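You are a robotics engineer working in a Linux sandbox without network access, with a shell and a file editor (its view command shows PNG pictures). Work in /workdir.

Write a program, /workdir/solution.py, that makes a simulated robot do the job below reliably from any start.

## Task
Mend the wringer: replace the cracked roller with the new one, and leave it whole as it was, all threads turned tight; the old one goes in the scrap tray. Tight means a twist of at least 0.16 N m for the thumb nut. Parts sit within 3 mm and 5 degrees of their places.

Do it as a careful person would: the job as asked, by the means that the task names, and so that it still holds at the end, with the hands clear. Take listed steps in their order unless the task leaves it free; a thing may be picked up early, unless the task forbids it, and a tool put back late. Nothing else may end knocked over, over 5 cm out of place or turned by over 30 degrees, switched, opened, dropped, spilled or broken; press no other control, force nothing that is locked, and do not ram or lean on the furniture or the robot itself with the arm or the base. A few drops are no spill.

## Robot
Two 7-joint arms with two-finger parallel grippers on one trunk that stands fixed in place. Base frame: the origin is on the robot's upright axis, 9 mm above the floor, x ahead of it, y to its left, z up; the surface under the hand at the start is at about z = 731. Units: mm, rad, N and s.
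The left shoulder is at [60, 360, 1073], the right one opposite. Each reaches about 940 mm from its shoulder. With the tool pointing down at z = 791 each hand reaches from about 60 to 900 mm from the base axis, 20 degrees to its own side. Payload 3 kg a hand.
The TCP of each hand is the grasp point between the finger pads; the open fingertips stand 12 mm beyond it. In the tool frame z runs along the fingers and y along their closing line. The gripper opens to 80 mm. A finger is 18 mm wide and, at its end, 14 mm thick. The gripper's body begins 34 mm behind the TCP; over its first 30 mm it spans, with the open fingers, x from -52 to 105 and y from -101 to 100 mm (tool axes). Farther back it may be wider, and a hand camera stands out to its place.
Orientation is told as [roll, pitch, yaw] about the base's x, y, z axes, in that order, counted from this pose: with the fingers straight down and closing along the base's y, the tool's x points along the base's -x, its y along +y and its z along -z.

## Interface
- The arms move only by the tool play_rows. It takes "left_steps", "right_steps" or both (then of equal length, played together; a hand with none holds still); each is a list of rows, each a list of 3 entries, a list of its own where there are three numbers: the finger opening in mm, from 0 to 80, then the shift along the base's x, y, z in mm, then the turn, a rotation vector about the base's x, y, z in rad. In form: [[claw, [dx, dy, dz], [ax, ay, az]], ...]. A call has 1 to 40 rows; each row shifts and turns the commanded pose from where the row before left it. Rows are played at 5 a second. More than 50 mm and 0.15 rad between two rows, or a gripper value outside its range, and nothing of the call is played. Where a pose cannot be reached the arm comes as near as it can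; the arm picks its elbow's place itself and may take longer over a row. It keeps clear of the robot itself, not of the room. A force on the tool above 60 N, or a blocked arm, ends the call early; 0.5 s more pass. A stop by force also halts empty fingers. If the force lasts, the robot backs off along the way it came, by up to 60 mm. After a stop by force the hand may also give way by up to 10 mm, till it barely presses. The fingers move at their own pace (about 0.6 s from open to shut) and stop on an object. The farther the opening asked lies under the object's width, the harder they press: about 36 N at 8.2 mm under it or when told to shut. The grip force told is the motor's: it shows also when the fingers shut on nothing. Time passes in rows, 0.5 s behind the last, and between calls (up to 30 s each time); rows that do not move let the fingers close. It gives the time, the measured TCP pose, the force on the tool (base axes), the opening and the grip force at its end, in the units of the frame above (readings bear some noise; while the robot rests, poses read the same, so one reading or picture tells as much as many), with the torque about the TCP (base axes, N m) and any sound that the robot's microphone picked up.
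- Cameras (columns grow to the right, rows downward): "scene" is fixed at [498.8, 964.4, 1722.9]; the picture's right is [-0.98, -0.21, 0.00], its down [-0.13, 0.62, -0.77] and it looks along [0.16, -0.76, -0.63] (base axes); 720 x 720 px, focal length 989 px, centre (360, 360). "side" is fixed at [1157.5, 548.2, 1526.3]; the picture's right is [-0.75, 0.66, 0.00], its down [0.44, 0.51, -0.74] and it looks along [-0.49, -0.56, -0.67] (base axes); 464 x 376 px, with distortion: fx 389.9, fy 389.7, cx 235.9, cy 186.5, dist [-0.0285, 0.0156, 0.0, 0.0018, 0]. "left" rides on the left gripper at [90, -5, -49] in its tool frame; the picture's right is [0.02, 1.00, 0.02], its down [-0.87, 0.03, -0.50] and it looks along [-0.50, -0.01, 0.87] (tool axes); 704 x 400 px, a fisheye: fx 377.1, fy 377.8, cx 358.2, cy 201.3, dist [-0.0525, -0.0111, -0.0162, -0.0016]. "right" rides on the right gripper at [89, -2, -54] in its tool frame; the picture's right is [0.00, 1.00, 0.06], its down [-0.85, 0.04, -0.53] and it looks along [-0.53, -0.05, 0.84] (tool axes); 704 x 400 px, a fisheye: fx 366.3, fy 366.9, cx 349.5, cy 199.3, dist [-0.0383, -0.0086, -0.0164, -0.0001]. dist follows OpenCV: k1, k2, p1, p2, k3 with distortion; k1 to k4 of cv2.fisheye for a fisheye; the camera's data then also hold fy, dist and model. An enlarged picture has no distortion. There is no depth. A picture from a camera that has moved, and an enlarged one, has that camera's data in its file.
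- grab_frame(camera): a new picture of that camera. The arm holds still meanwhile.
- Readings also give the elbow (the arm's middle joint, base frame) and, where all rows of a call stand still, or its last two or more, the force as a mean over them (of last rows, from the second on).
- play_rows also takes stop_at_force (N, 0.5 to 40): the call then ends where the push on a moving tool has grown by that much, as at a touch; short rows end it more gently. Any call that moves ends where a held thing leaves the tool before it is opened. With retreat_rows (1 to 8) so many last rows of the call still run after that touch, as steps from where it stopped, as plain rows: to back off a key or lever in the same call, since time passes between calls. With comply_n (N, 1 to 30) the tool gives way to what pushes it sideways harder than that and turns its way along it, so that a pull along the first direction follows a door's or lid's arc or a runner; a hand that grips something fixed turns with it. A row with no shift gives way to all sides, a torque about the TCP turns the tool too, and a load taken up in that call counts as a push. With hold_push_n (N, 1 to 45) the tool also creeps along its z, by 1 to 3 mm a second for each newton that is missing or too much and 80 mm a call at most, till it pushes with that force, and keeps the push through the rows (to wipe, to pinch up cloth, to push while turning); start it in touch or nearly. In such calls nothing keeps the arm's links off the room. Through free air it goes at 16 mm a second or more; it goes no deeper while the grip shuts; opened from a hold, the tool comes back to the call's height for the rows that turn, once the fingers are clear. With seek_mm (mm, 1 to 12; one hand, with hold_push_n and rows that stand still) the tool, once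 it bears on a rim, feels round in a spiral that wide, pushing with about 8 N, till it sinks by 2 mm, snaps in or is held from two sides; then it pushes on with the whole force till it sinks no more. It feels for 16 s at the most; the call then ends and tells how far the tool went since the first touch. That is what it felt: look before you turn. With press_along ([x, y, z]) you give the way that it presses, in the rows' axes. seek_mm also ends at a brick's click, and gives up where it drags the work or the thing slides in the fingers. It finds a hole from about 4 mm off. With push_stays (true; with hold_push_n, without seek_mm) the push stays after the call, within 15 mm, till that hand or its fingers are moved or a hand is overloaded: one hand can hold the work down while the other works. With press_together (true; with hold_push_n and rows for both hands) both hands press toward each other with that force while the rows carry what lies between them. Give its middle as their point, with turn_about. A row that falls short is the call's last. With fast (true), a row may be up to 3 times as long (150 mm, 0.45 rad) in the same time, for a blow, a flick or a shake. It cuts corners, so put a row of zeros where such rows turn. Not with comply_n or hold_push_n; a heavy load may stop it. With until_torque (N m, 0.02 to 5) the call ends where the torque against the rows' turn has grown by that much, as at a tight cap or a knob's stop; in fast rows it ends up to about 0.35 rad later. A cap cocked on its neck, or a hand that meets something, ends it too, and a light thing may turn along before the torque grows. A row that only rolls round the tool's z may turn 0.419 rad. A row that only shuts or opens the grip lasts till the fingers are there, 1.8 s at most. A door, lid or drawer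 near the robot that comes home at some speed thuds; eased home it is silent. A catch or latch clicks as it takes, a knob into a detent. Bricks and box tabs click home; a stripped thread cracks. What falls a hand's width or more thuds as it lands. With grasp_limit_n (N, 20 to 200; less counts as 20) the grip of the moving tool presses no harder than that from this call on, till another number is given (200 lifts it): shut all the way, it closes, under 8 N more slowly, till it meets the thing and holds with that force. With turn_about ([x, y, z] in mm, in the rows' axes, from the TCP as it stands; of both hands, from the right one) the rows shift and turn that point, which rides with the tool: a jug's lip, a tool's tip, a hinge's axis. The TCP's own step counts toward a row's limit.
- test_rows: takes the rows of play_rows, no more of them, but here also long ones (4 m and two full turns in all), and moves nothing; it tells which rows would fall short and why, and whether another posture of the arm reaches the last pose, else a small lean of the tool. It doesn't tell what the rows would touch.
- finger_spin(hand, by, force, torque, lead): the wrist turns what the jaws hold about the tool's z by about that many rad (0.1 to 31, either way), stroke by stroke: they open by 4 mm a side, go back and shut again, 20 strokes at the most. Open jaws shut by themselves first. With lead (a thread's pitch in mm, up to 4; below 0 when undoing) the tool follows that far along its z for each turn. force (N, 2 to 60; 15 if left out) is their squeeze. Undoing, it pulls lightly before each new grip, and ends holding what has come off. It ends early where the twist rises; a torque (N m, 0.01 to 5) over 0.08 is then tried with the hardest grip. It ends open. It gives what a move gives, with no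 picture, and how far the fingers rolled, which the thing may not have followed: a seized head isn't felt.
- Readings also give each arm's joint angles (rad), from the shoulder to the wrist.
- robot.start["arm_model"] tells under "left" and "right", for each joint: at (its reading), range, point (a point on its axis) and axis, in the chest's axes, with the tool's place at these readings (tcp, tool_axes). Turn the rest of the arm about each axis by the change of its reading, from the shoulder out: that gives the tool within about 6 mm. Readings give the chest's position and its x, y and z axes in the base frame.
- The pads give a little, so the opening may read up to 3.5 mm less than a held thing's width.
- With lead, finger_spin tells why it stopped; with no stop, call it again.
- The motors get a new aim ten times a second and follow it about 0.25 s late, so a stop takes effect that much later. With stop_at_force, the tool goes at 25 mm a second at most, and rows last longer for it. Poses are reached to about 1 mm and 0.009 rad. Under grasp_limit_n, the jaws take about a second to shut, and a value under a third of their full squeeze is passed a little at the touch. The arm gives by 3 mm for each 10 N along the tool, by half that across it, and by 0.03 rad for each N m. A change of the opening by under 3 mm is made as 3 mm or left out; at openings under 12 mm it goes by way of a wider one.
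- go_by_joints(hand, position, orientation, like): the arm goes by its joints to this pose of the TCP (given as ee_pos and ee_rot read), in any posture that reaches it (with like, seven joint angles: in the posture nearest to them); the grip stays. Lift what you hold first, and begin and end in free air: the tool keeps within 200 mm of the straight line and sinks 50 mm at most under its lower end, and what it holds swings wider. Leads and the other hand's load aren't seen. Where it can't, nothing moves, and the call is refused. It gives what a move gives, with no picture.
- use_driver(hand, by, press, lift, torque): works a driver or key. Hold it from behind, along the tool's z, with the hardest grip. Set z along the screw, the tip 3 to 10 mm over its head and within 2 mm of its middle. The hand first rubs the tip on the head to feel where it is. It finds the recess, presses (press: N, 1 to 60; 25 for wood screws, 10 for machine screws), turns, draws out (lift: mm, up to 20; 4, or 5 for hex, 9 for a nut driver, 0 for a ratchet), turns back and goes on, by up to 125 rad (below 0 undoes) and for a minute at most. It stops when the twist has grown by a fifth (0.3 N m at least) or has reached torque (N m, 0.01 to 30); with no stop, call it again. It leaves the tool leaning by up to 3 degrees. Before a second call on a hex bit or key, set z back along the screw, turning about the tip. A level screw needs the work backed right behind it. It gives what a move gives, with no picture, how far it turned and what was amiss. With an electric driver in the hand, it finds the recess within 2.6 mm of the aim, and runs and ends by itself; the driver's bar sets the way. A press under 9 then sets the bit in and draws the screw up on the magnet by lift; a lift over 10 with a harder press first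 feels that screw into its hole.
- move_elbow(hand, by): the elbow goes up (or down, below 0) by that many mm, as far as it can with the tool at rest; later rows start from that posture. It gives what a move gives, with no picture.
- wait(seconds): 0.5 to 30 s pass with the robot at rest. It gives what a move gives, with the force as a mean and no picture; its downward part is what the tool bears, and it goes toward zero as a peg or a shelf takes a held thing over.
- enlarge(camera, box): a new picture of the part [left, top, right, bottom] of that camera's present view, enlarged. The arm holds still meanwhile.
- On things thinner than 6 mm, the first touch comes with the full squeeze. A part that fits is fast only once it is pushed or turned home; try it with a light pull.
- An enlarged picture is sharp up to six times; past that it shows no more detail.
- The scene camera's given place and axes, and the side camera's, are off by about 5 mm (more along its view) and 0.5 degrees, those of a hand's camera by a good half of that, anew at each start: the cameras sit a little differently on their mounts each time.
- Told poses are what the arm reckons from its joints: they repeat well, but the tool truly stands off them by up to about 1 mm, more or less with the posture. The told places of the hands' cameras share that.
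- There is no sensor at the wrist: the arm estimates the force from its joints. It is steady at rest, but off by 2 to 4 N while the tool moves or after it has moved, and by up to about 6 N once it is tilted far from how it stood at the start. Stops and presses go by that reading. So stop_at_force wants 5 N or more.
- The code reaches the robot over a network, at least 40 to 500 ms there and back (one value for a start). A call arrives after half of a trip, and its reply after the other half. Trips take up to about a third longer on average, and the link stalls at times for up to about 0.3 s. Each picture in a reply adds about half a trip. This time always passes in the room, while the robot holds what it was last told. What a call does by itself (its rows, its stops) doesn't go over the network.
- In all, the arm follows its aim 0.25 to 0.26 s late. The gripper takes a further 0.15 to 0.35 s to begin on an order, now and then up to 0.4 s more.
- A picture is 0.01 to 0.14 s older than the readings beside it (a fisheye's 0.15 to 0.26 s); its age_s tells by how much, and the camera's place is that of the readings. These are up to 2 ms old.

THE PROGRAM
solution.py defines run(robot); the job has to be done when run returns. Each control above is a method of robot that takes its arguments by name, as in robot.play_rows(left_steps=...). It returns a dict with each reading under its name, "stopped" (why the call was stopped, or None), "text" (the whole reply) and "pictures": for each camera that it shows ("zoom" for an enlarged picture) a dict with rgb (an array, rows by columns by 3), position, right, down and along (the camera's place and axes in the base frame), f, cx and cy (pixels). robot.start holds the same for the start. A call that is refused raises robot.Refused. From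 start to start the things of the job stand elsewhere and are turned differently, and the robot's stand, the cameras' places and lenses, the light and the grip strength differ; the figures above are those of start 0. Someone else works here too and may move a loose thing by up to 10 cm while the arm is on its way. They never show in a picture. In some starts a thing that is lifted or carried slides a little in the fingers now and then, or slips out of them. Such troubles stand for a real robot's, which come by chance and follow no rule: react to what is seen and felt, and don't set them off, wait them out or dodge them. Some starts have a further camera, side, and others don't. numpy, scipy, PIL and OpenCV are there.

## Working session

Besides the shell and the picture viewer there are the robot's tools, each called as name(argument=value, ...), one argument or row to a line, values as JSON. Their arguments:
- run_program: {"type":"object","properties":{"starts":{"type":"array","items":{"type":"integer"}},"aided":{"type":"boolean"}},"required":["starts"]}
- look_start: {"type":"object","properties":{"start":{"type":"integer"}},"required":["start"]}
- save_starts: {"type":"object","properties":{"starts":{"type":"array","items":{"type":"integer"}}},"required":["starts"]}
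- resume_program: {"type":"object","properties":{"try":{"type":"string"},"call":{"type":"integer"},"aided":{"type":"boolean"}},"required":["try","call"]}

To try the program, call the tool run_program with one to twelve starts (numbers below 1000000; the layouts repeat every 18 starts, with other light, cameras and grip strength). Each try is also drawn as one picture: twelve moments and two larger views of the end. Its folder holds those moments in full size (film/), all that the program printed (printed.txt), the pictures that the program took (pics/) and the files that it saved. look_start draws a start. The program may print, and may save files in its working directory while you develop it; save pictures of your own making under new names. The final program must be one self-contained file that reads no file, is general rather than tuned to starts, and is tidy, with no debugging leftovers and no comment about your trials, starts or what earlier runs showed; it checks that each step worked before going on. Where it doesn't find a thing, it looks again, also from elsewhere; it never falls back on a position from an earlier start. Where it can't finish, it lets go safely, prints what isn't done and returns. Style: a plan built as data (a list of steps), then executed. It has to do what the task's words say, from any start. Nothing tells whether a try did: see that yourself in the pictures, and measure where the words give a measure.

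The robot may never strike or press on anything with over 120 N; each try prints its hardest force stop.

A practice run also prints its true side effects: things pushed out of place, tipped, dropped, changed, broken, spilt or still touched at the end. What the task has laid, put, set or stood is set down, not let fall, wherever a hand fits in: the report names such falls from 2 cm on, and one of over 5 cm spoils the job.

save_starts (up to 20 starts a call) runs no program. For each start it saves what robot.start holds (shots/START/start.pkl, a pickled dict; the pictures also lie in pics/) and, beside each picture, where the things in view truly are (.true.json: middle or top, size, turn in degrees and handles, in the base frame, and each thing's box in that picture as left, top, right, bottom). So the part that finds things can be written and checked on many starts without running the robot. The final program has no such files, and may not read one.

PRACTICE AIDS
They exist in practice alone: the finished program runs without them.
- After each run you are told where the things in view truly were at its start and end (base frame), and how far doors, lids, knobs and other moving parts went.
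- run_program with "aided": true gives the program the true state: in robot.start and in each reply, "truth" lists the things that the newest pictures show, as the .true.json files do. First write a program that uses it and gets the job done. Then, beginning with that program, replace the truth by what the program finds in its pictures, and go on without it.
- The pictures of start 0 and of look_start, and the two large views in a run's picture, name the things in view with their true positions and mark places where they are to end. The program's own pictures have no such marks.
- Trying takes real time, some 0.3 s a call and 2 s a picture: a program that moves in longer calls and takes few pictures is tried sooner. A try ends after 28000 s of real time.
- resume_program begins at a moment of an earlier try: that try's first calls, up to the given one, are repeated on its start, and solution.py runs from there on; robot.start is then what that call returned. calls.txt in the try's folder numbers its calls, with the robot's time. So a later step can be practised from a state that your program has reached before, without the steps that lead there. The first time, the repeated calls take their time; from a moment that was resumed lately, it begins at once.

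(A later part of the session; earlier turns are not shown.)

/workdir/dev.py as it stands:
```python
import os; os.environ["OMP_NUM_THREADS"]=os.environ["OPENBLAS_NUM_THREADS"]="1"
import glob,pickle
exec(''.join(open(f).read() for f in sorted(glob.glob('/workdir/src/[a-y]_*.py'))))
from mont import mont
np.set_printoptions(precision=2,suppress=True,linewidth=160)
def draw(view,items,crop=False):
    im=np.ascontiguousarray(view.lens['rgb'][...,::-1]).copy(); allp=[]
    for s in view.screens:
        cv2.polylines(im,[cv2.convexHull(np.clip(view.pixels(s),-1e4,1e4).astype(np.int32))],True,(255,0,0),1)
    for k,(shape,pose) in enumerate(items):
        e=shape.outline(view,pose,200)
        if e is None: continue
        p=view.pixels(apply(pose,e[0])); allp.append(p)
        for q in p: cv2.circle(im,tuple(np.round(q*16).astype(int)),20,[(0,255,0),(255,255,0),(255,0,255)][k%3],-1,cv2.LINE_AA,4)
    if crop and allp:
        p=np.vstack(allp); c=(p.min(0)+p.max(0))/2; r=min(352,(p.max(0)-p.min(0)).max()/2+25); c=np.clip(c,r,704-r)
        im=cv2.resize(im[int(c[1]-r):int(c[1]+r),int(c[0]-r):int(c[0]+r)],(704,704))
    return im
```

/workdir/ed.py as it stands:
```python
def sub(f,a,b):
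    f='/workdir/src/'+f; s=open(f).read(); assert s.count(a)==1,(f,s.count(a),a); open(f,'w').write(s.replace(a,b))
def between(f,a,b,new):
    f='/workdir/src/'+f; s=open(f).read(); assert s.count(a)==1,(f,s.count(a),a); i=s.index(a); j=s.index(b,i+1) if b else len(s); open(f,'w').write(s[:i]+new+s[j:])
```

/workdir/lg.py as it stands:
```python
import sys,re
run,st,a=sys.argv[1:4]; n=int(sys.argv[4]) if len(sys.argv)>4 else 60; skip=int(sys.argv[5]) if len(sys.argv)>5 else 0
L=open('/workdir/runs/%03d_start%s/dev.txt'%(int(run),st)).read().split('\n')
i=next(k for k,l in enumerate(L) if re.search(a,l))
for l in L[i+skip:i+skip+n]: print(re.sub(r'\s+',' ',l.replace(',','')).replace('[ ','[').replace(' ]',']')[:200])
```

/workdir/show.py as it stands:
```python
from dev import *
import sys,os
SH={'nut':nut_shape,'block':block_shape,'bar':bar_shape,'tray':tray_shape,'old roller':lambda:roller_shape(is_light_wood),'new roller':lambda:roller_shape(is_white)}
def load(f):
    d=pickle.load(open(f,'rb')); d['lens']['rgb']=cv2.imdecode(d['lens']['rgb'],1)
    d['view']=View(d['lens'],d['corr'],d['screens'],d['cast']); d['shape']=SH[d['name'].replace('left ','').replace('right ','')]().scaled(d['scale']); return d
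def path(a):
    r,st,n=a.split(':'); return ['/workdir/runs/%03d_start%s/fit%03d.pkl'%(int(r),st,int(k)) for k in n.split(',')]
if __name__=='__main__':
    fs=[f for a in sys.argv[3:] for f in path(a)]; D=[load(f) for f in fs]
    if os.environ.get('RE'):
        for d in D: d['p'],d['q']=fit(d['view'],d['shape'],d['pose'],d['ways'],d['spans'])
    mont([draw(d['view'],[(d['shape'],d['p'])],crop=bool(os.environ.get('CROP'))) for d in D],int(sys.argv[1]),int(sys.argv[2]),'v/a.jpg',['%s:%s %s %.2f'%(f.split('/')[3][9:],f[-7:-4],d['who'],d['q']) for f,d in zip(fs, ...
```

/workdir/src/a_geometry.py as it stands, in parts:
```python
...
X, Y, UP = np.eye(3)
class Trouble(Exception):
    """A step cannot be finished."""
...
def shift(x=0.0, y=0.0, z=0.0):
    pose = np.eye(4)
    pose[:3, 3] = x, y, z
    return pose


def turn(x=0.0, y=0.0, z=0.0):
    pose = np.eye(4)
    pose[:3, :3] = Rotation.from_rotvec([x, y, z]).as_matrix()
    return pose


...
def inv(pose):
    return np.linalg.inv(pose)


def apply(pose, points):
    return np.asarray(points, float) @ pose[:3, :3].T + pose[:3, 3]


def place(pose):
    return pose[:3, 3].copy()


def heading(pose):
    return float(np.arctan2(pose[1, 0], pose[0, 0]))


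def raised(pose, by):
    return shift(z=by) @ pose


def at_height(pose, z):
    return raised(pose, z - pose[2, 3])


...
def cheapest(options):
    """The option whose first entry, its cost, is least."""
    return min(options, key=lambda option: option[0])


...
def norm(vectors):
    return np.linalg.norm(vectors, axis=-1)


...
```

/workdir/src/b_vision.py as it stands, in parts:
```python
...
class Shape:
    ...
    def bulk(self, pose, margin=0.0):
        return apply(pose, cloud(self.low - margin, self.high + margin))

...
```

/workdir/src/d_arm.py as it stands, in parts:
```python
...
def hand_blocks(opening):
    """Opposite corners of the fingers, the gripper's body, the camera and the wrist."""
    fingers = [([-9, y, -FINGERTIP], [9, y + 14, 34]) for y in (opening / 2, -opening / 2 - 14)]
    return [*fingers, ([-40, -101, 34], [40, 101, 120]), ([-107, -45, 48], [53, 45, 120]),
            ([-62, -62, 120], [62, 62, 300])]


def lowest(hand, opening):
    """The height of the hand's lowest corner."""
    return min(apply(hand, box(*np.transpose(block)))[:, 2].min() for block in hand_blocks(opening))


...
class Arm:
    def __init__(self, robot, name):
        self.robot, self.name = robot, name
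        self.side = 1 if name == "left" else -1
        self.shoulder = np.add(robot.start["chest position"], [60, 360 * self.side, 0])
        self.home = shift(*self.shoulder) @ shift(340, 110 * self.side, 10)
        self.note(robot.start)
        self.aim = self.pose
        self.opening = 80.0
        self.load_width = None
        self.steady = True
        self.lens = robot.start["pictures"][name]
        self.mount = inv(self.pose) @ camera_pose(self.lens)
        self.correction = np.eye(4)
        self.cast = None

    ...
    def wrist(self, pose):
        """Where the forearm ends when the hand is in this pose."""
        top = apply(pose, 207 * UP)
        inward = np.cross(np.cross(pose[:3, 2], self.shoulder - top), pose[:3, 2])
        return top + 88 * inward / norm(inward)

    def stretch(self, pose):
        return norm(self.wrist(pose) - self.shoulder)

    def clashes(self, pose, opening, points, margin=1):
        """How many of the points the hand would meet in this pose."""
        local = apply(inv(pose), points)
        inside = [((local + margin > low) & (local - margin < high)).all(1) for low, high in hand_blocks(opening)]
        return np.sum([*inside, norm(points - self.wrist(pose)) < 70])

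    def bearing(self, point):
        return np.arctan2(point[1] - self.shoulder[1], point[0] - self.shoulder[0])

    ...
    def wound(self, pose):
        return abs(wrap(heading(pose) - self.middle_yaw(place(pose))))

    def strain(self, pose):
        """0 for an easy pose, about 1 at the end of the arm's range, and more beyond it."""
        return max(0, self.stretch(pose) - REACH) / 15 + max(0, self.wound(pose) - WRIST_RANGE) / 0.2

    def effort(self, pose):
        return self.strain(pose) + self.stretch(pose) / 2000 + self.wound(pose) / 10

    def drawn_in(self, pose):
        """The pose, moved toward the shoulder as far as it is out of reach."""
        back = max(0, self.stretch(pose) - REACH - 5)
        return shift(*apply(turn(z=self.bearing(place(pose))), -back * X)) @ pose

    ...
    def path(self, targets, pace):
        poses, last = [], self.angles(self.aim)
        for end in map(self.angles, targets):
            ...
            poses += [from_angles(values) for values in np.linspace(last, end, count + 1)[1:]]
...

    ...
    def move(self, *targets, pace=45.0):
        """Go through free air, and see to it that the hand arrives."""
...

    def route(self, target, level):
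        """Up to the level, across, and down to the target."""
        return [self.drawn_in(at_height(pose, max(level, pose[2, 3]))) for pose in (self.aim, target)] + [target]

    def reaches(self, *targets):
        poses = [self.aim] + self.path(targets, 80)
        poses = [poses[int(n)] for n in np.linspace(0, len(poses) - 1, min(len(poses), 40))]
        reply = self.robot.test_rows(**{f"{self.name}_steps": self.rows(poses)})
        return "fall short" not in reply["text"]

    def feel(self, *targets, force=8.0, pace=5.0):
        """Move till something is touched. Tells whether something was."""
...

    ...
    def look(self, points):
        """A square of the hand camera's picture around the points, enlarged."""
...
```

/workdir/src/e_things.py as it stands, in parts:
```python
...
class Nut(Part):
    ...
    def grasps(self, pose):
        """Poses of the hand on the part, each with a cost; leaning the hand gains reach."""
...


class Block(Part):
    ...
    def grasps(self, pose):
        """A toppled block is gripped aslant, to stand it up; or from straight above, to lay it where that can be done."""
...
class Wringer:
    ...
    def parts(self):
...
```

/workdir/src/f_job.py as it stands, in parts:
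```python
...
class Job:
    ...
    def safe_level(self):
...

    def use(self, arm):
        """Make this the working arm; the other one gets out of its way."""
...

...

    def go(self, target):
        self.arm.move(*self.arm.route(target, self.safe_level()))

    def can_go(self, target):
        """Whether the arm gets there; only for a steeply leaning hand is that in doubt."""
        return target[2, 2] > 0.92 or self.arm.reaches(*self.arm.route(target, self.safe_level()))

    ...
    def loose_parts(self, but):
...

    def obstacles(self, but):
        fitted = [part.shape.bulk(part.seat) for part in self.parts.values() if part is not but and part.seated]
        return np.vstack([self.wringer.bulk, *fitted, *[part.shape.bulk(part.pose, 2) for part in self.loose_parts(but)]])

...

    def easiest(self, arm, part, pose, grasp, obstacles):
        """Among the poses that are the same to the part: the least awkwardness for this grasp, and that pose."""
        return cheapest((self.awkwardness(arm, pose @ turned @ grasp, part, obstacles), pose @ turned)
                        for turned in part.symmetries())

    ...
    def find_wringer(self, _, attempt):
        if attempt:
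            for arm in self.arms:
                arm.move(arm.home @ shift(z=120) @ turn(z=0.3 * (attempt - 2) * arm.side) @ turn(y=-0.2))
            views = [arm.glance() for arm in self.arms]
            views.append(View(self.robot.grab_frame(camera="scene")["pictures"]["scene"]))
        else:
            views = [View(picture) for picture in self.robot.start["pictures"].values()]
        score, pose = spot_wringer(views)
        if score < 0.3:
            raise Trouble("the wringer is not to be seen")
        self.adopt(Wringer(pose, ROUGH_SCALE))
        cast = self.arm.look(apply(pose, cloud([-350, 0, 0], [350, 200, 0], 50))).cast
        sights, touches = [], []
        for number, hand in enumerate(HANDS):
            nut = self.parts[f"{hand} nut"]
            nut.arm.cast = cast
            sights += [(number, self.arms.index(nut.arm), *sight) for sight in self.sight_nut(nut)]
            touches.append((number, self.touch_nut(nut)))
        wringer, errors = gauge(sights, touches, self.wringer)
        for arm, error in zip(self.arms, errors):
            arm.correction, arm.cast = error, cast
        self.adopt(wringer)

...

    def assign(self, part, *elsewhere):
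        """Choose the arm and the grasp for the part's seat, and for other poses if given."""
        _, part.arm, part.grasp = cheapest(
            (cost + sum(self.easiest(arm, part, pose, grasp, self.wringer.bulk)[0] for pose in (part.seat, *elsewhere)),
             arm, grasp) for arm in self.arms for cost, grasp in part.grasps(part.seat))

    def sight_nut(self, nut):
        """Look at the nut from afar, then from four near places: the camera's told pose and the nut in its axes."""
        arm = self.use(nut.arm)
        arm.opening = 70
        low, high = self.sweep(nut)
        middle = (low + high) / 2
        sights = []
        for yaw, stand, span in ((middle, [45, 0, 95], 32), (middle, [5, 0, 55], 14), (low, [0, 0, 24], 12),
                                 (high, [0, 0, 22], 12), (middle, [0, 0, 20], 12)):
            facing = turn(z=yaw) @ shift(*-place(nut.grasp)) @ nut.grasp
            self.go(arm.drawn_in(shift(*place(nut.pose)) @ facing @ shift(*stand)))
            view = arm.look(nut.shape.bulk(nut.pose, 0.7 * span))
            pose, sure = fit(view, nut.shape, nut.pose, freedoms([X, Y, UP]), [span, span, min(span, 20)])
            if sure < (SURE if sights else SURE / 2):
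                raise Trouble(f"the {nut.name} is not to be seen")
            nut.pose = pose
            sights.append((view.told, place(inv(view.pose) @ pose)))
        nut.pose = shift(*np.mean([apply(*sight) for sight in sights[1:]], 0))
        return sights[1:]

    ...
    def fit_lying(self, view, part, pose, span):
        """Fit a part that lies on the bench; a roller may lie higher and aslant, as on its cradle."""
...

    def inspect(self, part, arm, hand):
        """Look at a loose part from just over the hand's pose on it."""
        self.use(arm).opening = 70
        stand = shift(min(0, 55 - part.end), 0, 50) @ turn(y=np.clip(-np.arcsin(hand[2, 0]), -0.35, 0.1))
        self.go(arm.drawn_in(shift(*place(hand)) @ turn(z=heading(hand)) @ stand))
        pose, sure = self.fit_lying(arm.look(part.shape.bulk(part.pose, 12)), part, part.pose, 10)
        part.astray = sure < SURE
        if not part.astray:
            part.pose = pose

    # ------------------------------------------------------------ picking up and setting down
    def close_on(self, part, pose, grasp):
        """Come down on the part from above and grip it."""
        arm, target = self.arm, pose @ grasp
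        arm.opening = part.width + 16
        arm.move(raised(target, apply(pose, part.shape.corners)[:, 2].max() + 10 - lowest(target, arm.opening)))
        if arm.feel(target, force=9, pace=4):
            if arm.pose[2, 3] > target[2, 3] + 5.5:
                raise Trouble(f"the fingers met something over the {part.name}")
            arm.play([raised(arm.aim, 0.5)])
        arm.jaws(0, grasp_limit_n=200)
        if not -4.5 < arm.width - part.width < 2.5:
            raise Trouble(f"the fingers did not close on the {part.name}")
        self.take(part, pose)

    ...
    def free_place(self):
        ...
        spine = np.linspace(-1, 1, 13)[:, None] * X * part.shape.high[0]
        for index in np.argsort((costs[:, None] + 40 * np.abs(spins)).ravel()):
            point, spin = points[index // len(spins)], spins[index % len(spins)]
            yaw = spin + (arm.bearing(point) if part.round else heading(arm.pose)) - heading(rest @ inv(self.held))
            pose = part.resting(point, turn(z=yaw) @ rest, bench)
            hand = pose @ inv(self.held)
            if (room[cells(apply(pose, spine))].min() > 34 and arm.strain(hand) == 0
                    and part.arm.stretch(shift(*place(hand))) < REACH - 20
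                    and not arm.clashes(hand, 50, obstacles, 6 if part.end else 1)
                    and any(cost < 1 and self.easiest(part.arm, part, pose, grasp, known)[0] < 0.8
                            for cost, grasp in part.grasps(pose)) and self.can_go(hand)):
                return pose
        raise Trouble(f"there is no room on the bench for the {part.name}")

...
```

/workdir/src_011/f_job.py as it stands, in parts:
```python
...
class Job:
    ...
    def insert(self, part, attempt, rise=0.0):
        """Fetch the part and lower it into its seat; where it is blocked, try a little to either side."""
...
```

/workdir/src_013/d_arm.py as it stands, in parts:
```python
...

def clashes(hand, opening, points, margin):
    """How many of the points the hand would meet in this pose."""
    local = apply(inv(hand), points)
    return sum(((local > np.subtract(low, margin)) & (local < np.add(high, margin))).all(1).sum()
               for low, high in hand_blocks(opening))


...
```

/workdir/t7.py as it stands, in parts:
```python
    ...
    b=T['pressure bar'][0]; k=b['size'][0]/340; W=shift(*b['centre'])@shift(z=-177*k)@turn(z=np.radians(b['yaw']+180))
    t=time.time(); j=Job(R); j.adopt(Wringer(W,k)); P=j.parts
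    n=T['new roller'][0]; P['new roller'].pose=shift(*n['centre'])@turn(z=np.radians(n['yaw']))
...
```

View /workdir/runs/014_start4/film.png

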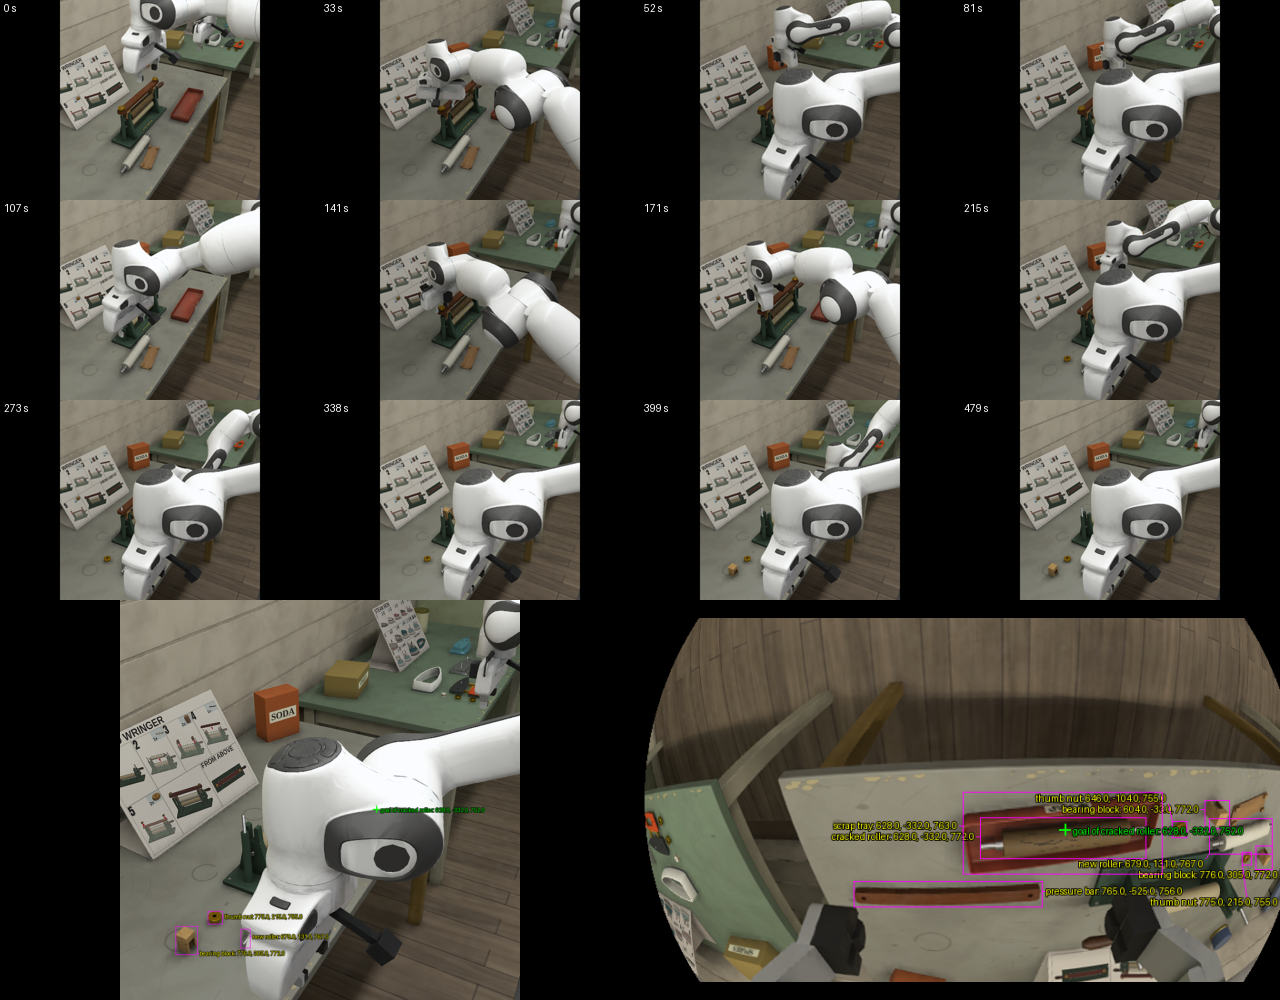

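```bash
cd /workdir; python lg.py 014 9 '^W ' 1 | cut -c1-200; grep -E 'FIT.*new roller' runs/014_start9/dev.txt | head -3 | cut -c1-170; grep -E 'FIT.*fit_lying new roller' runs/014_start9/dev.txt | tail -4 | cut -c1-170; python show.py 3 440 14:9:29,30,31
```

```text
W [755.68 -160.06 730.99] 83.23606880619684 k 0.9831 [-0. -0. -0. -0. 0. 0.] [3.64 1.1 1.29 0.02 0.01 -0.04]
FIT 12 fit_lying new roller q=0.29 d=[-1.44  0.68  0.  ] [0.   0.   2.98] at [719.41 218.53 750.55] err [-4.59  1.53  0.55] tilt 15 yaw -84.0/96 0.5s
FIT 13 fit_lying new roller q=0.48 d=[ 1.29 -3.33 -6.41] [ 0.   -1.04  0.57] at [722.57 220.17 744.15] err [-1.43  3.17 -5.85] tilt 15 yaw -84.0/97 1.5s
FIT 28 fit_lying new roller q=0.37 d=[-1.79 -4.15  0.03] [-0.01  0.   -0.48] at [726.9  218.89 744.15] err [ 2.9   1.89 -5.85] tilt 15 yaw -84.0/96 0.5s
FIT 86 fit_lying new roller q=0.28 d=[1.27 1.39 0.  ] [ 0.    0.   -1.37] at [738.42 221.03 750.55] err [-4.58  2.03  0.55] tilt 15 yaw -82.0/98 0.5s
FIT 87 fit_lying new roller q=0.45 d=[ 0.92 -3.24 -5.84] [-0.01 -1.03  0.55] at [741.52 222.38 744.72] err [-1.48  3.38 -5.28] tilt 15 yaw -82.0/98 1.5s
FIT 88 fit_lying new roller q=0.36 d=[-1.47 -4.22  0.03] [-0.01  0.   -0.61] at [745.9  221.53 744.72] err [ 2.9   2.53 -5.28] tilt 15 yaw -82.0/98 0.5s
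FIT 89 fit_lying new roller q=0.47 d=[-0.15 -0.03  0.06] [-0.    1.72  0.02] at [745.95 221.38 744.78] err [ 2.95  2.38 -5.22] tilt 15 yaw -82.0/98 1.4s
```

View /workdir/v/a.jpg

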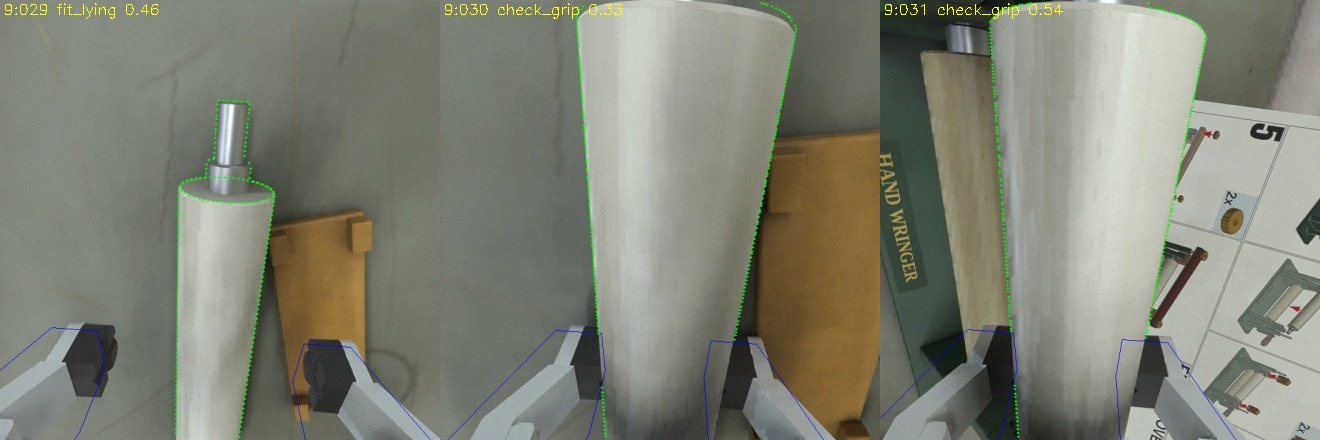

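```bash
cd /workdir
cat > /tmp/e6.py <<'E'
import sys; sys.path.insert(0,'/workdir')
from ed import *
between('f_job.py','    def go(self','    def can_go','''    def cramped(self, hand):
        """Whether the working hand would be within a finger's breadth of the wringer or the bench in this pose."""
        arm = self.arm
        return arm.clashes(hand, arm.opening, self.machine(), 14) or lowest(hand, arm.opening) < self.wringer.bench + 14

    def go(self, target):
        """Pass over the wringer and come down to the target; where room is short, slowly and by feel."""
        arm, clear = self.arm, target
        while self.cramped(clear):
            clear = raised(clear, 8)
        arm.move(*arm.route(clear, self.safe_level()))
        if clear is not target and arm.feel(target, force=10, pace=4):
            raise Trouble(f"the {arm.name} hand met something on its way down")

''')
between('f_job.py','    def obstacles(self','    def easiest','''    def machine(self):
        """Points of the wringer as it now stands."""
        return np.vstack([self.wringer.bulk] + [p.shape.bulk(p.seat) for p in self.parts.values() if p.seated])

    def obstacles(self, but):
        return np.vstack([self.machine()] + [part.shape.bulk(part.pose) for part in self.loose_parts(but)])

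    def awkwardness(self, arm, hand, part, obstacles):
        """The cost of having the hand on the part in this pose: under 1 where it reaches and has room."""
        opening = part.width + 16
        return (arm.effort(raised(hand, 30)) + abs(hand[2, 1]) + arm.clashes(hand, opening, obstacles, 1) / 2
                + min(arm.clashes(hand, opening, obstacles, 8) / 100, 1)
                + max(0, self.wringer.bench + 1.5 - lowest(hand, opening)))

''')
sub('d_arm.py','points, margin=1):','points, margin):')
sub('d_arm.py','norm(points - self.wrist(pose)) < 70])','norm(points - self.wrist(pose)) < 65 + margin])')
sub('d_arm.py','''        return self.strain(pose) + self.stretch(pose) / 2000 + self.wound(pose) / 10''',
'''        """The cost of working in this pose; an arm whose camera is not gauged is a last resort."""
        return self.strain(pose) + self.stretch(pose) / 2000 + self.wound(pose) / 10 + 1.5 * (not self.gauged)''')
sub('d_arm.py','''        self.correction = np.eye(4)
''','''        self.correction, self.gauged = np.eye(4), False
''')
sub('f_job.py','''        for arm, error in zip(self.arms, errors):
            arm.correction, arm.cast = error, cast
''','''        for number, (arm, error) in enumerate(zip(self.arms, errors)):
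            arm.correction, arm.cast, arm.gauged = error, cast, any(sight[1] == number for sight in sights)
''')
between('f_job.py','    def assign','    def sight_nut','''    def assign(self, part, *elsewhere):
        """Choose the arm and grasp for the part's seat, and other poses if given. If it can, each arm takes one nut."""
        options = []
        for arm, (cost, grasp) in itertools.product(self.arms, part.grasps(part.seat)):
            cost += sum(self.easiest(arm, part, pose, grasp, self.wringer.bulk)[0] for pose in (part.seat, *elsewhere))
            options.append((cost - 1.5 * (part.name == f"{arm.name} nut"), arm, grasp))
        _, part.arm, part.grasp = cheapest(options)

''')
between('f_job.py','    def inspect','        pose, sure = self.fit_lying(arm.look(part.shape.bulk(part.pose, 12))','''    def inspect(self, part, arm, hand):
        """Look at a loose part from just over the hand's pose on it, or as near to that as there is room."""
        self.use(arm).opening = 70
        stand = (shift(*place(hand)) @ turn(z=heading(hand)) @ shift(min(0, 55 - part.end), 0, 50)
                 @ turn(y=np.clip(-np.arcsin(hand[2, 0]), -0.35, 0.1)))
        away = self.wringer.pose[:3, 1] * np.sign(apply(inv(self.wringer.pose), place(hand))[1])
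        while self.cramped(arm.drawn_in(stand)):
            stand = shift(*(6 * away + 3 * UP)) @ stand
        self.go(arm.drawn_in(stand))
''')
sub('f_job.py','''        arm.move(raised(target, apply(pose, part.shape.corners)[:, 2].max() + 10 - lowest(target, arm.opening)))
''','''        over = raised(target, apply(pose, part.shape.corners)[:, 2].max() + 16 - lowest(target, arm.opening))
        if any(map(self.cramped, arm.path([over], 15))):
            self.go(over)
        else:
            arm.move(over)
''')
E
python /tmp/e6.py; python t7.py; python build.py dev
```

```text
0 bb R +0 0.00 1.9| tray1.8 or R +0 0.00 1.9| 0 pick1.9 nr L +0 0.65 3.1| ln L -0.35 1.8| lb R -0.35 1.9| rn R 0.00 1.8| rb R 0.00 2.0| 4s
1 bb R +0 -0.08 1.9| tray1.8 or R -36 0.00 1.9| 0 pick1.9 nr L +0 0.39 2.2| ln L 0.00 1.8| lb L 0.00 2.1| rn R 0.00 1.8| rb R 0.00 2.1| 5s
2 bb R +0 0.00 1.9| tray2.0 or R +0 0.00 1.9| 0 pick1.8 nr L +0 0.52 2.4| ln L 0.00 2.5| lb L -0.15 2.5| rn R 0.00 1.8| rb R 0.00 2.1| 5s
3 bb R +0 0.00 1.9| tray1.9 or R +0 0.00 1.9| 0 pick1.8 nr L +0 0.39 2.3| ln L 0.00 1.8| lb L -0.15 2.1| rn R 0.00 1.8| rb R 0.00 2.1| 5s
4 bb R +0 0.00 1.9| tray2.3 or R +36 -0.13 2.0| 1 pick2.0 nr R +0 0.00 1.9| ln L 0.00 1.8| lb L 0.00 2.2| rn R 0.00 1.8| rb R 0.00 2.1| 5s
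5 bb R +0 0.00 1.9| tray1.8 or R +0 0.00 1.9| 0 pick1.9 nr L +0 0.39 2.2| ln L 0.00 1.8| lb L 0.00 2.1| rn R 0.00 1.8| rb R 0.00 2.1| 5s
6 bb R +0 -0.08 1.9| tray1.9 or R +0 -0.13 2.0| 0 pick1.8 nr L +0 0.26 2.1| ln L 0.00 1.9| lb L 0.00 2.1| rn R 0.00 1.8| rb R 0.00 2.0| 5s
7 bb L +0 -0.15 1.9| tray2.0 or R -18 -0.13 2.0| 0 pick1.9 nr L +0 0.13 2.0| ln L 0.00 1.8| lb L 0.00 2.0| rn R 0.00 1.9| rb R 0.00 2.1| 5s
8 bb R +0 0.00 1.9| tray2.2 or R +0 0.00 1.9| 0 pick1.8 nr L +0 0.65 3.3| ln L -0.35 1.8| lb R -0.35 1.9| rn R 0.00 1.8| rb R 0.00 2.0| 5s
9 bb R +0 0.00 1.9| tray2.4 or R +36 0.00 1.9| 0 pick1.8 nr L +0 0.65 2.6| ln L -0.35 1.8| lb R 0.00 2.1| rn R 0.00 1.8| rb R 0.00 2.0| 6s
10 bb L +0 0.00 1.9| tray2.1 or R +0 -0.39 2.3| 1 pick1.8 nr L +0 0.13 2.0| ln L 0.00 1.8| lb L 0.00 2.0| rn R 0.00 2.1| rb R -0.15 2.1| 5s
11 bb R +0 0.00 1.9| tray2.1 or R +0 -0.00 1.9| 0 pick1.9 nr L +0 0.52 2.4| ln L -0.35 1.8| lb R -0.35 1.9| rn R 0.00 1.8| rb R 0.00 2.0| 5s
12 bb L +40 -0.08 1.9| tray1.9 or R -18 -0.26 2.1| 0 pick1.9 nr L +0 0.26 2.1| ln L 0.00 1.8| lb L 0.00 2.1| rn R 0.00 2.1| rb R -0.15 2.1| 5s
13 bb L +0 0.00 1.8| tray1.8 or L +18 0.00 1.8| 1 pick1.7 nr L +0 0.00 1.8| ln L 0.00 1.7| lb L 0.00 2.0| rn L 0.00 1.8| rb L 0.00 2.0| 5s
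14 bb R -40 -0.15 2.0| tray2.0 or R +36 -0.26 2.1| 0 pick1.9 nr L +0 0.26 2.2| ln L 0.00 1.8| lb L 0.00 2.1| rn R 0.00 1.9| rb R 0.00 2.1| 5s
15 bb R +0 0.00 1.9| tray2.0 or R +36 -0.00 1.9| 1 pick1.9 nr R +0 -0.00 1.9| ln L -0.35 1.8| lb R -0.15 2.0| rn R 0.00 1.8| rb R 0.00 2.0| 5s
16 bb L +20 -0.15 1.9| tray2.1 or R +0 -0.26 2.1| 0 pick1.9 nr L +0 0.26 2.1| ln L 0.00 1.8| lb L 0.00 2.0| rn R 0.00 1.9| rb R -0.15 2.1| 5s
17 bb L +0 -0.15 1.9| tray2.2 or R +0 -0.26 2.1| 0 pick1.9 nr L +0 0.13 2.0| ln L 0.00 1.8| lb L 0.00 2.0| rn R 0.00 1.9| rb R 0.00 2.1| 5s
1556 lines
```

```bash
cd /workdir; cat > /tmp/e7.py <<'E'
import sys; sys.path.insert(0,'/workdir')
from ed import *
between('d_arm.py','    def clashes(self','    def bearing','''    def clearances(self, pose, opening, points):
        """How far each of the points is from the hand in this pose."""
        x, y, z = apply(inv(pose), points).T
        blocks = [np.max([x0 - x, x - x1, y0 - y, y - y1, z0 - z, z - z1], 0)
                  for (x0, y0, z0), (x1, y1, z1) in hand_blocks(opening)]
        return np.min([*blocks, norm(points - self.wrist(pose)) - 65], 0)

''')
between('d_arm.py','    def route(self','    def reaches','''    def route(self, target, level):
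        """Up to the level, across, and down to the target, in short steps at the end."""
        rise = max(level - target[2, 3], 0)
        stops = [at_height(self.aim, max(level, self.aim[2, 3])), raised(target, rise)]
        stops += [raised(target, z) for z in (48, 36, 24, 12) if z < rise]
        return [*map(self.drawn_in, stops), target]

''')
between('f_job.py','''        arm = self.arm
        return arm.clashes''','    def go(self','''        arm = self.arm
        return min(*arm.clearances(hand, arm.opening, self.machine()), lowest(hand, arm.opening) - self.wringer.bench) < 14

''')
between('f_job.py','''        return (arm.effort(raised(hand, 30))''','    def easiest','''        room = arm.clearances(hand, opening, obstacles)
        return (arm.effort(raised(hand, 30)) + abs(hand[2, 1]) + np.sum(room < 1) / 2 + min(np.sum(room < 8) / 100, 1)
                + max(0, self.wringer.bench + 1.5 - lowest(hand, opening)))

''')
sub('f_job.py','not arm.clashes(hand, 50, obstacles, 6 if part.end else 1)','arm.clearances(hand, 50, obstacles).min() > 2\n                    and arm.clearances(hand, 50, known).min() > 10')
E
python /tmp/e7.py; sed -i 's/j=Job(R); j.adopt/j=Job(R); j.arms[0].gauged=j.arms[1].gauged=True; j.adopt/' t7.py; python t7.py | sed 's/ ln.*|//' ; python build.py dev
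```

```text
0 bb R +0 0.00 0.4| tray0.3 or R +0 0.00 0.4| 1 pick0.4 nr L -18 0.65 1.0| 2s
1 bb R +0 -0.08 0.4| tray0.3 or R -36 0.00 0.4| 1 pick0.4 nr R -18 0.00 0.4| 2s
2 bb R +0 0.00 0.4| tray0.5 or R +0 0.00 0.4| 1 pick0.3 nr L +0 0.52 0.9| 2s
3 bb R +0 0.00 0.4| tray0.4 or R +0 0.00 0.4| 1 pick0.3 nr L +0 0.39 0.8| 2s
4 bb R +0 0.00 0.4| tray0.8 or R +36 -0.13 0.5| 1 pick0.5 nr R +0 0.00 0.4| 2s
5 bb R +0 0.00 0.4| tray0.3 or R +0 0.00 0.4| 1 pick0.4 nr L +0 0.39 0.7| 2s
6 bb R +0 -0.08 0.4| tray0.4 or R +0 -0.13 0.5| 1 pick0.3 nr L +0 0.26 0.6| 2s
7 bb L +0 -0.15 0.4| tray0.5 or R -18 -0.13 0.5| 1 pick0.4 nr L +0 0.13 0.5| 2s
8 bb R +0 0.00 0.4| tray0.7 or R +0 0.00 0.4| 1 pick1.3 nr R -18 0.00 0.4| 2s
9 bb R +0 0.00 0.4| tray0.9 or R +36 0.00 0.4| 1 pick0.3 nr L +0 0.65 1.1| 2s
10 bb L +0 0.00 0.4| tray0.6 or R +0 -0.39 0.8| 1 pick0.3 nr L +0 0.13 0.5| 2s
11 bb R +0 0.00 0.4| tray0.6 or R +0 -0.00 0.4| 1 pick0.4 nr L +0 0.52 0.9| 2s
12 bb L +40 -0.08 0.4| tray0.4 or R -18 -0.26 0.6| 1 pick0.4 nr L +0 0.26 0.6| 2s
13 bb L +0 0.00 0.3| tray0.3 or L +18 0.00 0.3| 1 pick0.2 nr L +0 0.00 0.3| 2s
14 bb R -40 -0.15 0.5| tray0.5 or R +36 -0.26 0.6| 1 pick0.4 nr L +0 0.26 0.7| 2s
15 bb R +0 0.00 0.4| tray0.5 or R +36 -0.00 0.4| 1 pick0.4 nr R +0 -0.00 0.4| 2s
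16 bb L +20 -0.15 0.4| tray0.6 or R +0 -0.26 0.6| 1 pick0.4 nr L +0 0.26 0.6| 2s
17 bb L +0 -0.15 0.4| tray0.7 or R +0 -0.26 0.6| 1 pick0.4 nr L +0 0.13 0.5| 2s
1561 lines
```

run_program(
  starts=[4,9,8,5,15,10],
  aided=true,
)

```text
start 4: the program ran to its end; ended at 958 s after 453 calls; force stops 0; side effects: none; picture: runs/015_start4/film.png
truly, at the start (base frame, mm): new roller middle [679.0, 131.0, 767.0], turned -86.0 degrees; bearing block middle [775.0, 50.0, 891.0], turned -91.0 degrees; bearing block middle [773.0, -186.0, 891.0], turned -91.0 degrees; pressure bar middle [774.0, -68.0, 922.0], turned -91.0 degrees; thumb nut middle [776.0, 81.0, 936.0], turned -91.0 degrees; thumb nut middle [773.0, -217.0, 936.0], turned -91.0 degrees; cracked roller middle [774.0, -68.0, 862.0], turned -91.0 degrees; scrap tray top [627.0, -331.0, 752.0], turned -85.0 degrees; scrap tray middle [627.0, -331.0, 763.0], turned -85.0 degrees; wringer crank middle [774.0, -86.0, 826.0], turned to -0.0 degrees (shut 0.0, open 360.0)
truly, at the end (base frame, mm): new roller middle [775.0, -68.0, 861.0], turned -90.0 degrees; bearing block middle [775.0, 50.0, 891.0], turned -90.0 degrees; bearing block middle [773.0, -186.0, 891.0], turned -91.0 degrees; pressure bar middle [774.0, -68.0, 922.0], turned -90.0 degrees; thumb nut middle [776.0, 81.0, 936.0], turned -49.0 degrees; thumb nut middle [773.0, -217.0, 936.0], turned -120.0 degrees; cracked roller middle [623.0, -333.0, 771.0], turned 94.0 degrees; scrap tray top [624.0, -333.0, 752.0], turned -86.0 degrees; scrap tray middle [624.0, -333.0, 763.0], turned -86.0 degrees
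truly, parts that move: wringer crank turns from 0 (shut) to 360 (open) degrees: -0 at the start, -0 to -0 on the way, -0 at the end
install new roller: it slipped out of the fingers
run down left nut: it slipped out of the fingers
run down left nut: the left nut is not between the fingers
run down left nut: it slipped out of the fingers
The wringer is mended.

start 9: the program ran to its end; ended at 905 s after 487 calls; force stops 0; side effects: none; picture: runs/015_start9/film.png
truly, at the start (base frame, mm): new roller middle [724.0, 217.0, 750.0], turned -84.0 degrees; bearing block middle [770.0, -43.0, 874.0], turned -97.0 degrees; bearing block middle [742.0, -277.0, 874.0], turned -97.0 degrees; pressure bar middle [756.0, -160.0, 905.0], turned -97.0 degrees; thumb nut middle [774.0, -12.0, 920.0], turned -97.0 degrees; thumb nut middle [738.0, -309.0, 920.0], turned -97.0 degrees; cracked roller middle [756.0, -160.0, 845.0], turned -97.0 degrees; scrap tray top [595.0, -419.0, 735.0], turned -79.0 degrees; scrap tray middle [595.0, -419.0, 746.0], turned -79.0 degrees; wringer crank middle [754.0, -178.0, 809.0], turned to -0.0 degrees (shut 0.0, open 360.0)
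truly, at the end (base frame, mm): new roller middle [757.0, -160.0, 845.0], turned -97.0 degrees; bearing block middle [770.0, -43.0, 874.0], turned -97.0 degrees; bearing block middle [741.0, -278.0, 874.0], turned -97.0 degrees; pressure bar middle [756.0, -160.0, 905.0], turned -97.0 degrees; thumb nut middle [774.0, -12.0, 920.0], turned -122.0 degrees; thumb nut middle [738.0, -309.0, 920.0], turned -168.0 degrees; cracked roller middle [601.0, -418.0, 755.0], turned 100.0 degrees; scrap tray top [592.0, -421.0, 735.0], turned -80.0 degrees; scrap tray middle [592.0, -421.0, 746.0], turned -80.0 degrees
truly, parts that move: wringer crank turns from 0 (shut) to 360 (open) degrees: -0 at the start, -0 to -0 on the way, -0 at the end
find wringer: the left hand was stopped on its way
run down left nut: it slipped out of the fingers
The wringer is mended.

start 8: the program ran to its end; ended at 970 s after 546 calls; force stops 0; side effects: wringer old on the floor; wringer old was dropped, not set down; picture: runs/015_start8/film.png
truly, at the start (base frame, mm): new roller middle [664.0, 201.0, 760.0], turned -93.0 degrees; bearing block middle [793.0, -30.0, 877.0], turned -96.0 degrees; bearing block middle [767.0, -264.0, 877.0], turned -96.0 degrees; pressure bar middle [780.0, -147.0, 908.0], turned -96.0 degrees; thumb nut middle [797.0, 1.0, 922.0], turned -96.0 degrees; thumb nut middle [764.0, -295.0, 922.0], turned -96.0 degrees; cracked roller middle [780.0, -147.0, 848.0], turned -96.0 degrees; scrap tray top [617.0, -420.0, 738.0], turned -100.0 degrees; roller cradle middle [664.0, 201.0, 741.0], turned -93.0 degrees
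truly, at the end (base frame, mm): new roller middle [664.0, 201.0, 760.0], turned -93.0 degrees; bearing block middle [654.0, 14.0, 758.0], turned -96.0 degrees; bearing block middle [644.0, -125.0, 758.0], turned -96.0 degrees; pressure bar middle [725.0, -605.0, 742.0], turned -96.0 degrees; thumb nut middle [664.0, -54.0, 741.0], turned 87.0 degrees; thumb nut middle [644.0, -194.0, 741.0], turned 112.0 degrees; cracked roller middle [403.0, -526.0, 14.0], turned 83.0 degrees; scrap tray top [617.0, -420.0, 738.0], turned -100.0 degrees; scrap tray middle [617.0, -420.0, 749.0], turned -100.0 degrees
truly, parts that move: wringer crank turns from 0 (shut) to 360 (open) degrees: -0 at the start, -0 to -0 on the way, -0 at the end
find wringer: the right nut is not to be felt
find wringer: the right nut is not to be felt
find wringer: the right nut is not to be felt
remove right nut: it slipped out of the fingers
scrap old roller: there is no room on the bench for the old roller
scrap old roller: there is no room on the bench for the old roller
scrap old roller: there is no room on the bench for the old roller
scrap old roller: there is no room on the bench for the old roller
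scrap old roller: there is no room on the bench for the old roller
scrap old roller: there is no room on the bench for the old roller
stand clear: there is no room on the bench for the old roller
stand clear: there is no room on the bench for the old roller
Not done: scrap old roller, install new roller, install left block, install right block, i

start 5: the program ran to its end; ended at 353 s after 214 calls; force stops 0; side effects: none; picture: runs/015_start5/film.png
truly, at the start (base frame, mm): new roller middle [675.0, 173.0, 758.0], turned -108.0 degrees; bearing block middle [770.0, 44.0, 870.0], turned -90.0 degrees; bearing block middle [770.0, -181.0, 870.0], turned -90.0 degrees; pressure bar middle [770.0, -69.0, 900.0], turned -90.0 degrees; thumb nut middle [770.0, 74.0, 913.0], turned -90.0 degrees; thumb nut middle [770.0, -211.0, 913.0], turned -90.0 degrees; cracked roller middle [770.0, -69.0, 842.0], turned -90.0 degrees; scrap tray top [631.0, -365.0, 738.0], turned -104.0 degrees; roller cradle middle [666.0, 144.0, 740.0], turned -108.0 degrees
truly, at the end (base frame, mm): new roller middle [675.0, 173.0, 758.0], turned -108.0 degrees; bearing block middle [770.0, 44.0, 870.0], turned -90.0 degrees; bearing block middle [770.0, -181.0, 870.0], turned -90.0 degrees; pressure bar middle [770.0, -69.0, 900.0], turned -90.0 degrees; thumb nut middle [770.0, 74.0, 913.0], turned -90.0 degrees; thumb nut middle [770.0, -211.0, 913.0], turned -90.0 degrees; cracked roller middle [770.0, -69.0, 842.0], turned -90.0 degrees; scrap tray top [631.0, -365.0, 738.0], turned -104.0 degrees; scrap tray middle [631.0, -365.0, 748.0], turned -104.0 degrees
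truly, parts that move: wringer crank turns from 0 (shut) to 360 (open) degrees: -0 at the start, -0 to -0 on the way, -0 at the end
find wringer: the left hand was stopped on its way
find wringer: the left hand was stopped on its way
find wringer: the left hand was stopped on its way
find wringer: the left hand was stopped on its way
find wringer: the left hand was stopped on its way
find wringer: the left hand was stopped on its way
Not done: find wringer, survey bench, remove left nut, remove right nut, remove bar, remov

start 15: the program ran to its end; ended at 1588 s after 747 calls; force stops 0; side effects: none; picture: runs/015_start15/film.png
truly, at the start (base frame, mm): new roller middle [680.0, 98.0, 774.0], turned -90.0 degrees; bearing block middle [779.0, -16.0, 888.0], turned -94.0 degrees; bearing block middle [761.0, -244.0, 888.0], turned -94.0 degrees; pressure bar middle [770.0, -130.0, 918.0], turned -94.0 degrees; thumb nut middle [781.0, 14.0, 932.0], turned -94.0 degrees; thumb nut middle [759.0, -274.0, 932.0], turned -94.0 degrees; cracked roller middle [770.0, -130.0, 859.0], turned -94.0 degrees; scrap tray top [615.0, -396.0, 753.0], turned -86.0 degrees; scrap tray middle [615.0, -396.0, 764.0], turned -86.0 degrees
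truly, at the end (base frame, mm): new roller middle [769.0, -130.0, 859.0], turned -94.0 degrees; bearing block middle [779.0, -16.0, 888.0], turned -94.0 degrees; bearing block middle [761.0, -244.0, 888.0], turned -95.0 degrees; pressure bar middle [770.0, -131.0, 917.0], turned -94.0 degrees; thumb nut middle [781.0, 14.0, 932.0], turned 180.0 degrees; thumb nut middle [759.0, -274.0, 932.0], turned 149.0 degrees; cracked roller middle [618.0, -395.0, 772.0], turned 95.0 degrees; scrap tray top [616.0, -396.0, 753.0], turned -85.0 degrees; scrap tray middle [616.0, -396.0, 764.0], turned -85.0 degrees
truly, parts that move: wringer crank turns from 0 (shut) to 360 (open) degrees: -0 at the start, -0 to -0 on the way, -0 at the end
remove left nut: something is under the left nut
tighten left nut: the left nut does not get tight
tighten right nut: the right nut does not get tight
The wringer is mended.

start 10: the program ran to its end; ended at 874 s after 484 calls; force stops 0; side effects: none; picture: runs/015_start10/film.png
truly, at the start (base frame, mm): new roller middle [623.0, 312.0, 752.0], turned -87.0 degrees; bearing block middle [763.0, 165.0, 871.0], turned -83.0 degrees; bearing block middle [790.0, -60.0, 871.0], turned -83.0 degrees; pressure bar middle [776.0, 52.0, 901.0], turned -83.0 degrees; thumb nut middle [760.0, 195.0, 915.0], turned -83.0 degrees; thumb nut middle [793.0, -90.0, 915.0], turned -83.0 degrees; cracked roller middle [776.0, 52.0, 843.0], turned -83.0 degrees; scrap tray top [656.0, -242.0, 738.0], turned -88.0 degrees; scrap tray middle [656.0, -242.0, 748.0], turned -88.0 degrees; roller cradle middle [581.0, 285.0, 740.0], turned -87.0 degrees
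truly, at the end (base frame, mm): new roller middle [777.0, 53.0, 843.0], turned -83.0 degrees; bearing block middle [762.0, 165.0, 871.0], turned -83.0 degrees; bearing block middle [858.0, -219.0, 747.0], turned 168.0 degrees; pressure bar middle [739.0, 416.0, 741.0], turned -71.0 degrees; thumb nut middle [645.0, 115.0, 740.0], turned -162.0 degrees; thumb nut middle [655.0, -25.0, 740.0], turned 126.0 degrees; cracked roller middle [656.0, -240.0, 757.0], turned -89.0 degrees; scrap tray top [653.0, -242.0, 738.0], turned -88.0 degrees; roller cradle middle [581.0, 285.0, 740.0], turned -87.0 degrees
truly, parts that move: wringer crank turns from 0 (shut) to 360 (open) degrees: -0 at the start, -0 to -0 on the way, -0 at the end
install right block: the right block cannot be picked up
install right block: the right block cannot be picked up
install right block: the right block cannot be picked up
install right block: the right block cannot be picked up
install right block: the right block cannot be picked up
install right block: the right block cannot be picked up
Not done: install right block, install bar, run down right nut, run down left nut, tighten
```

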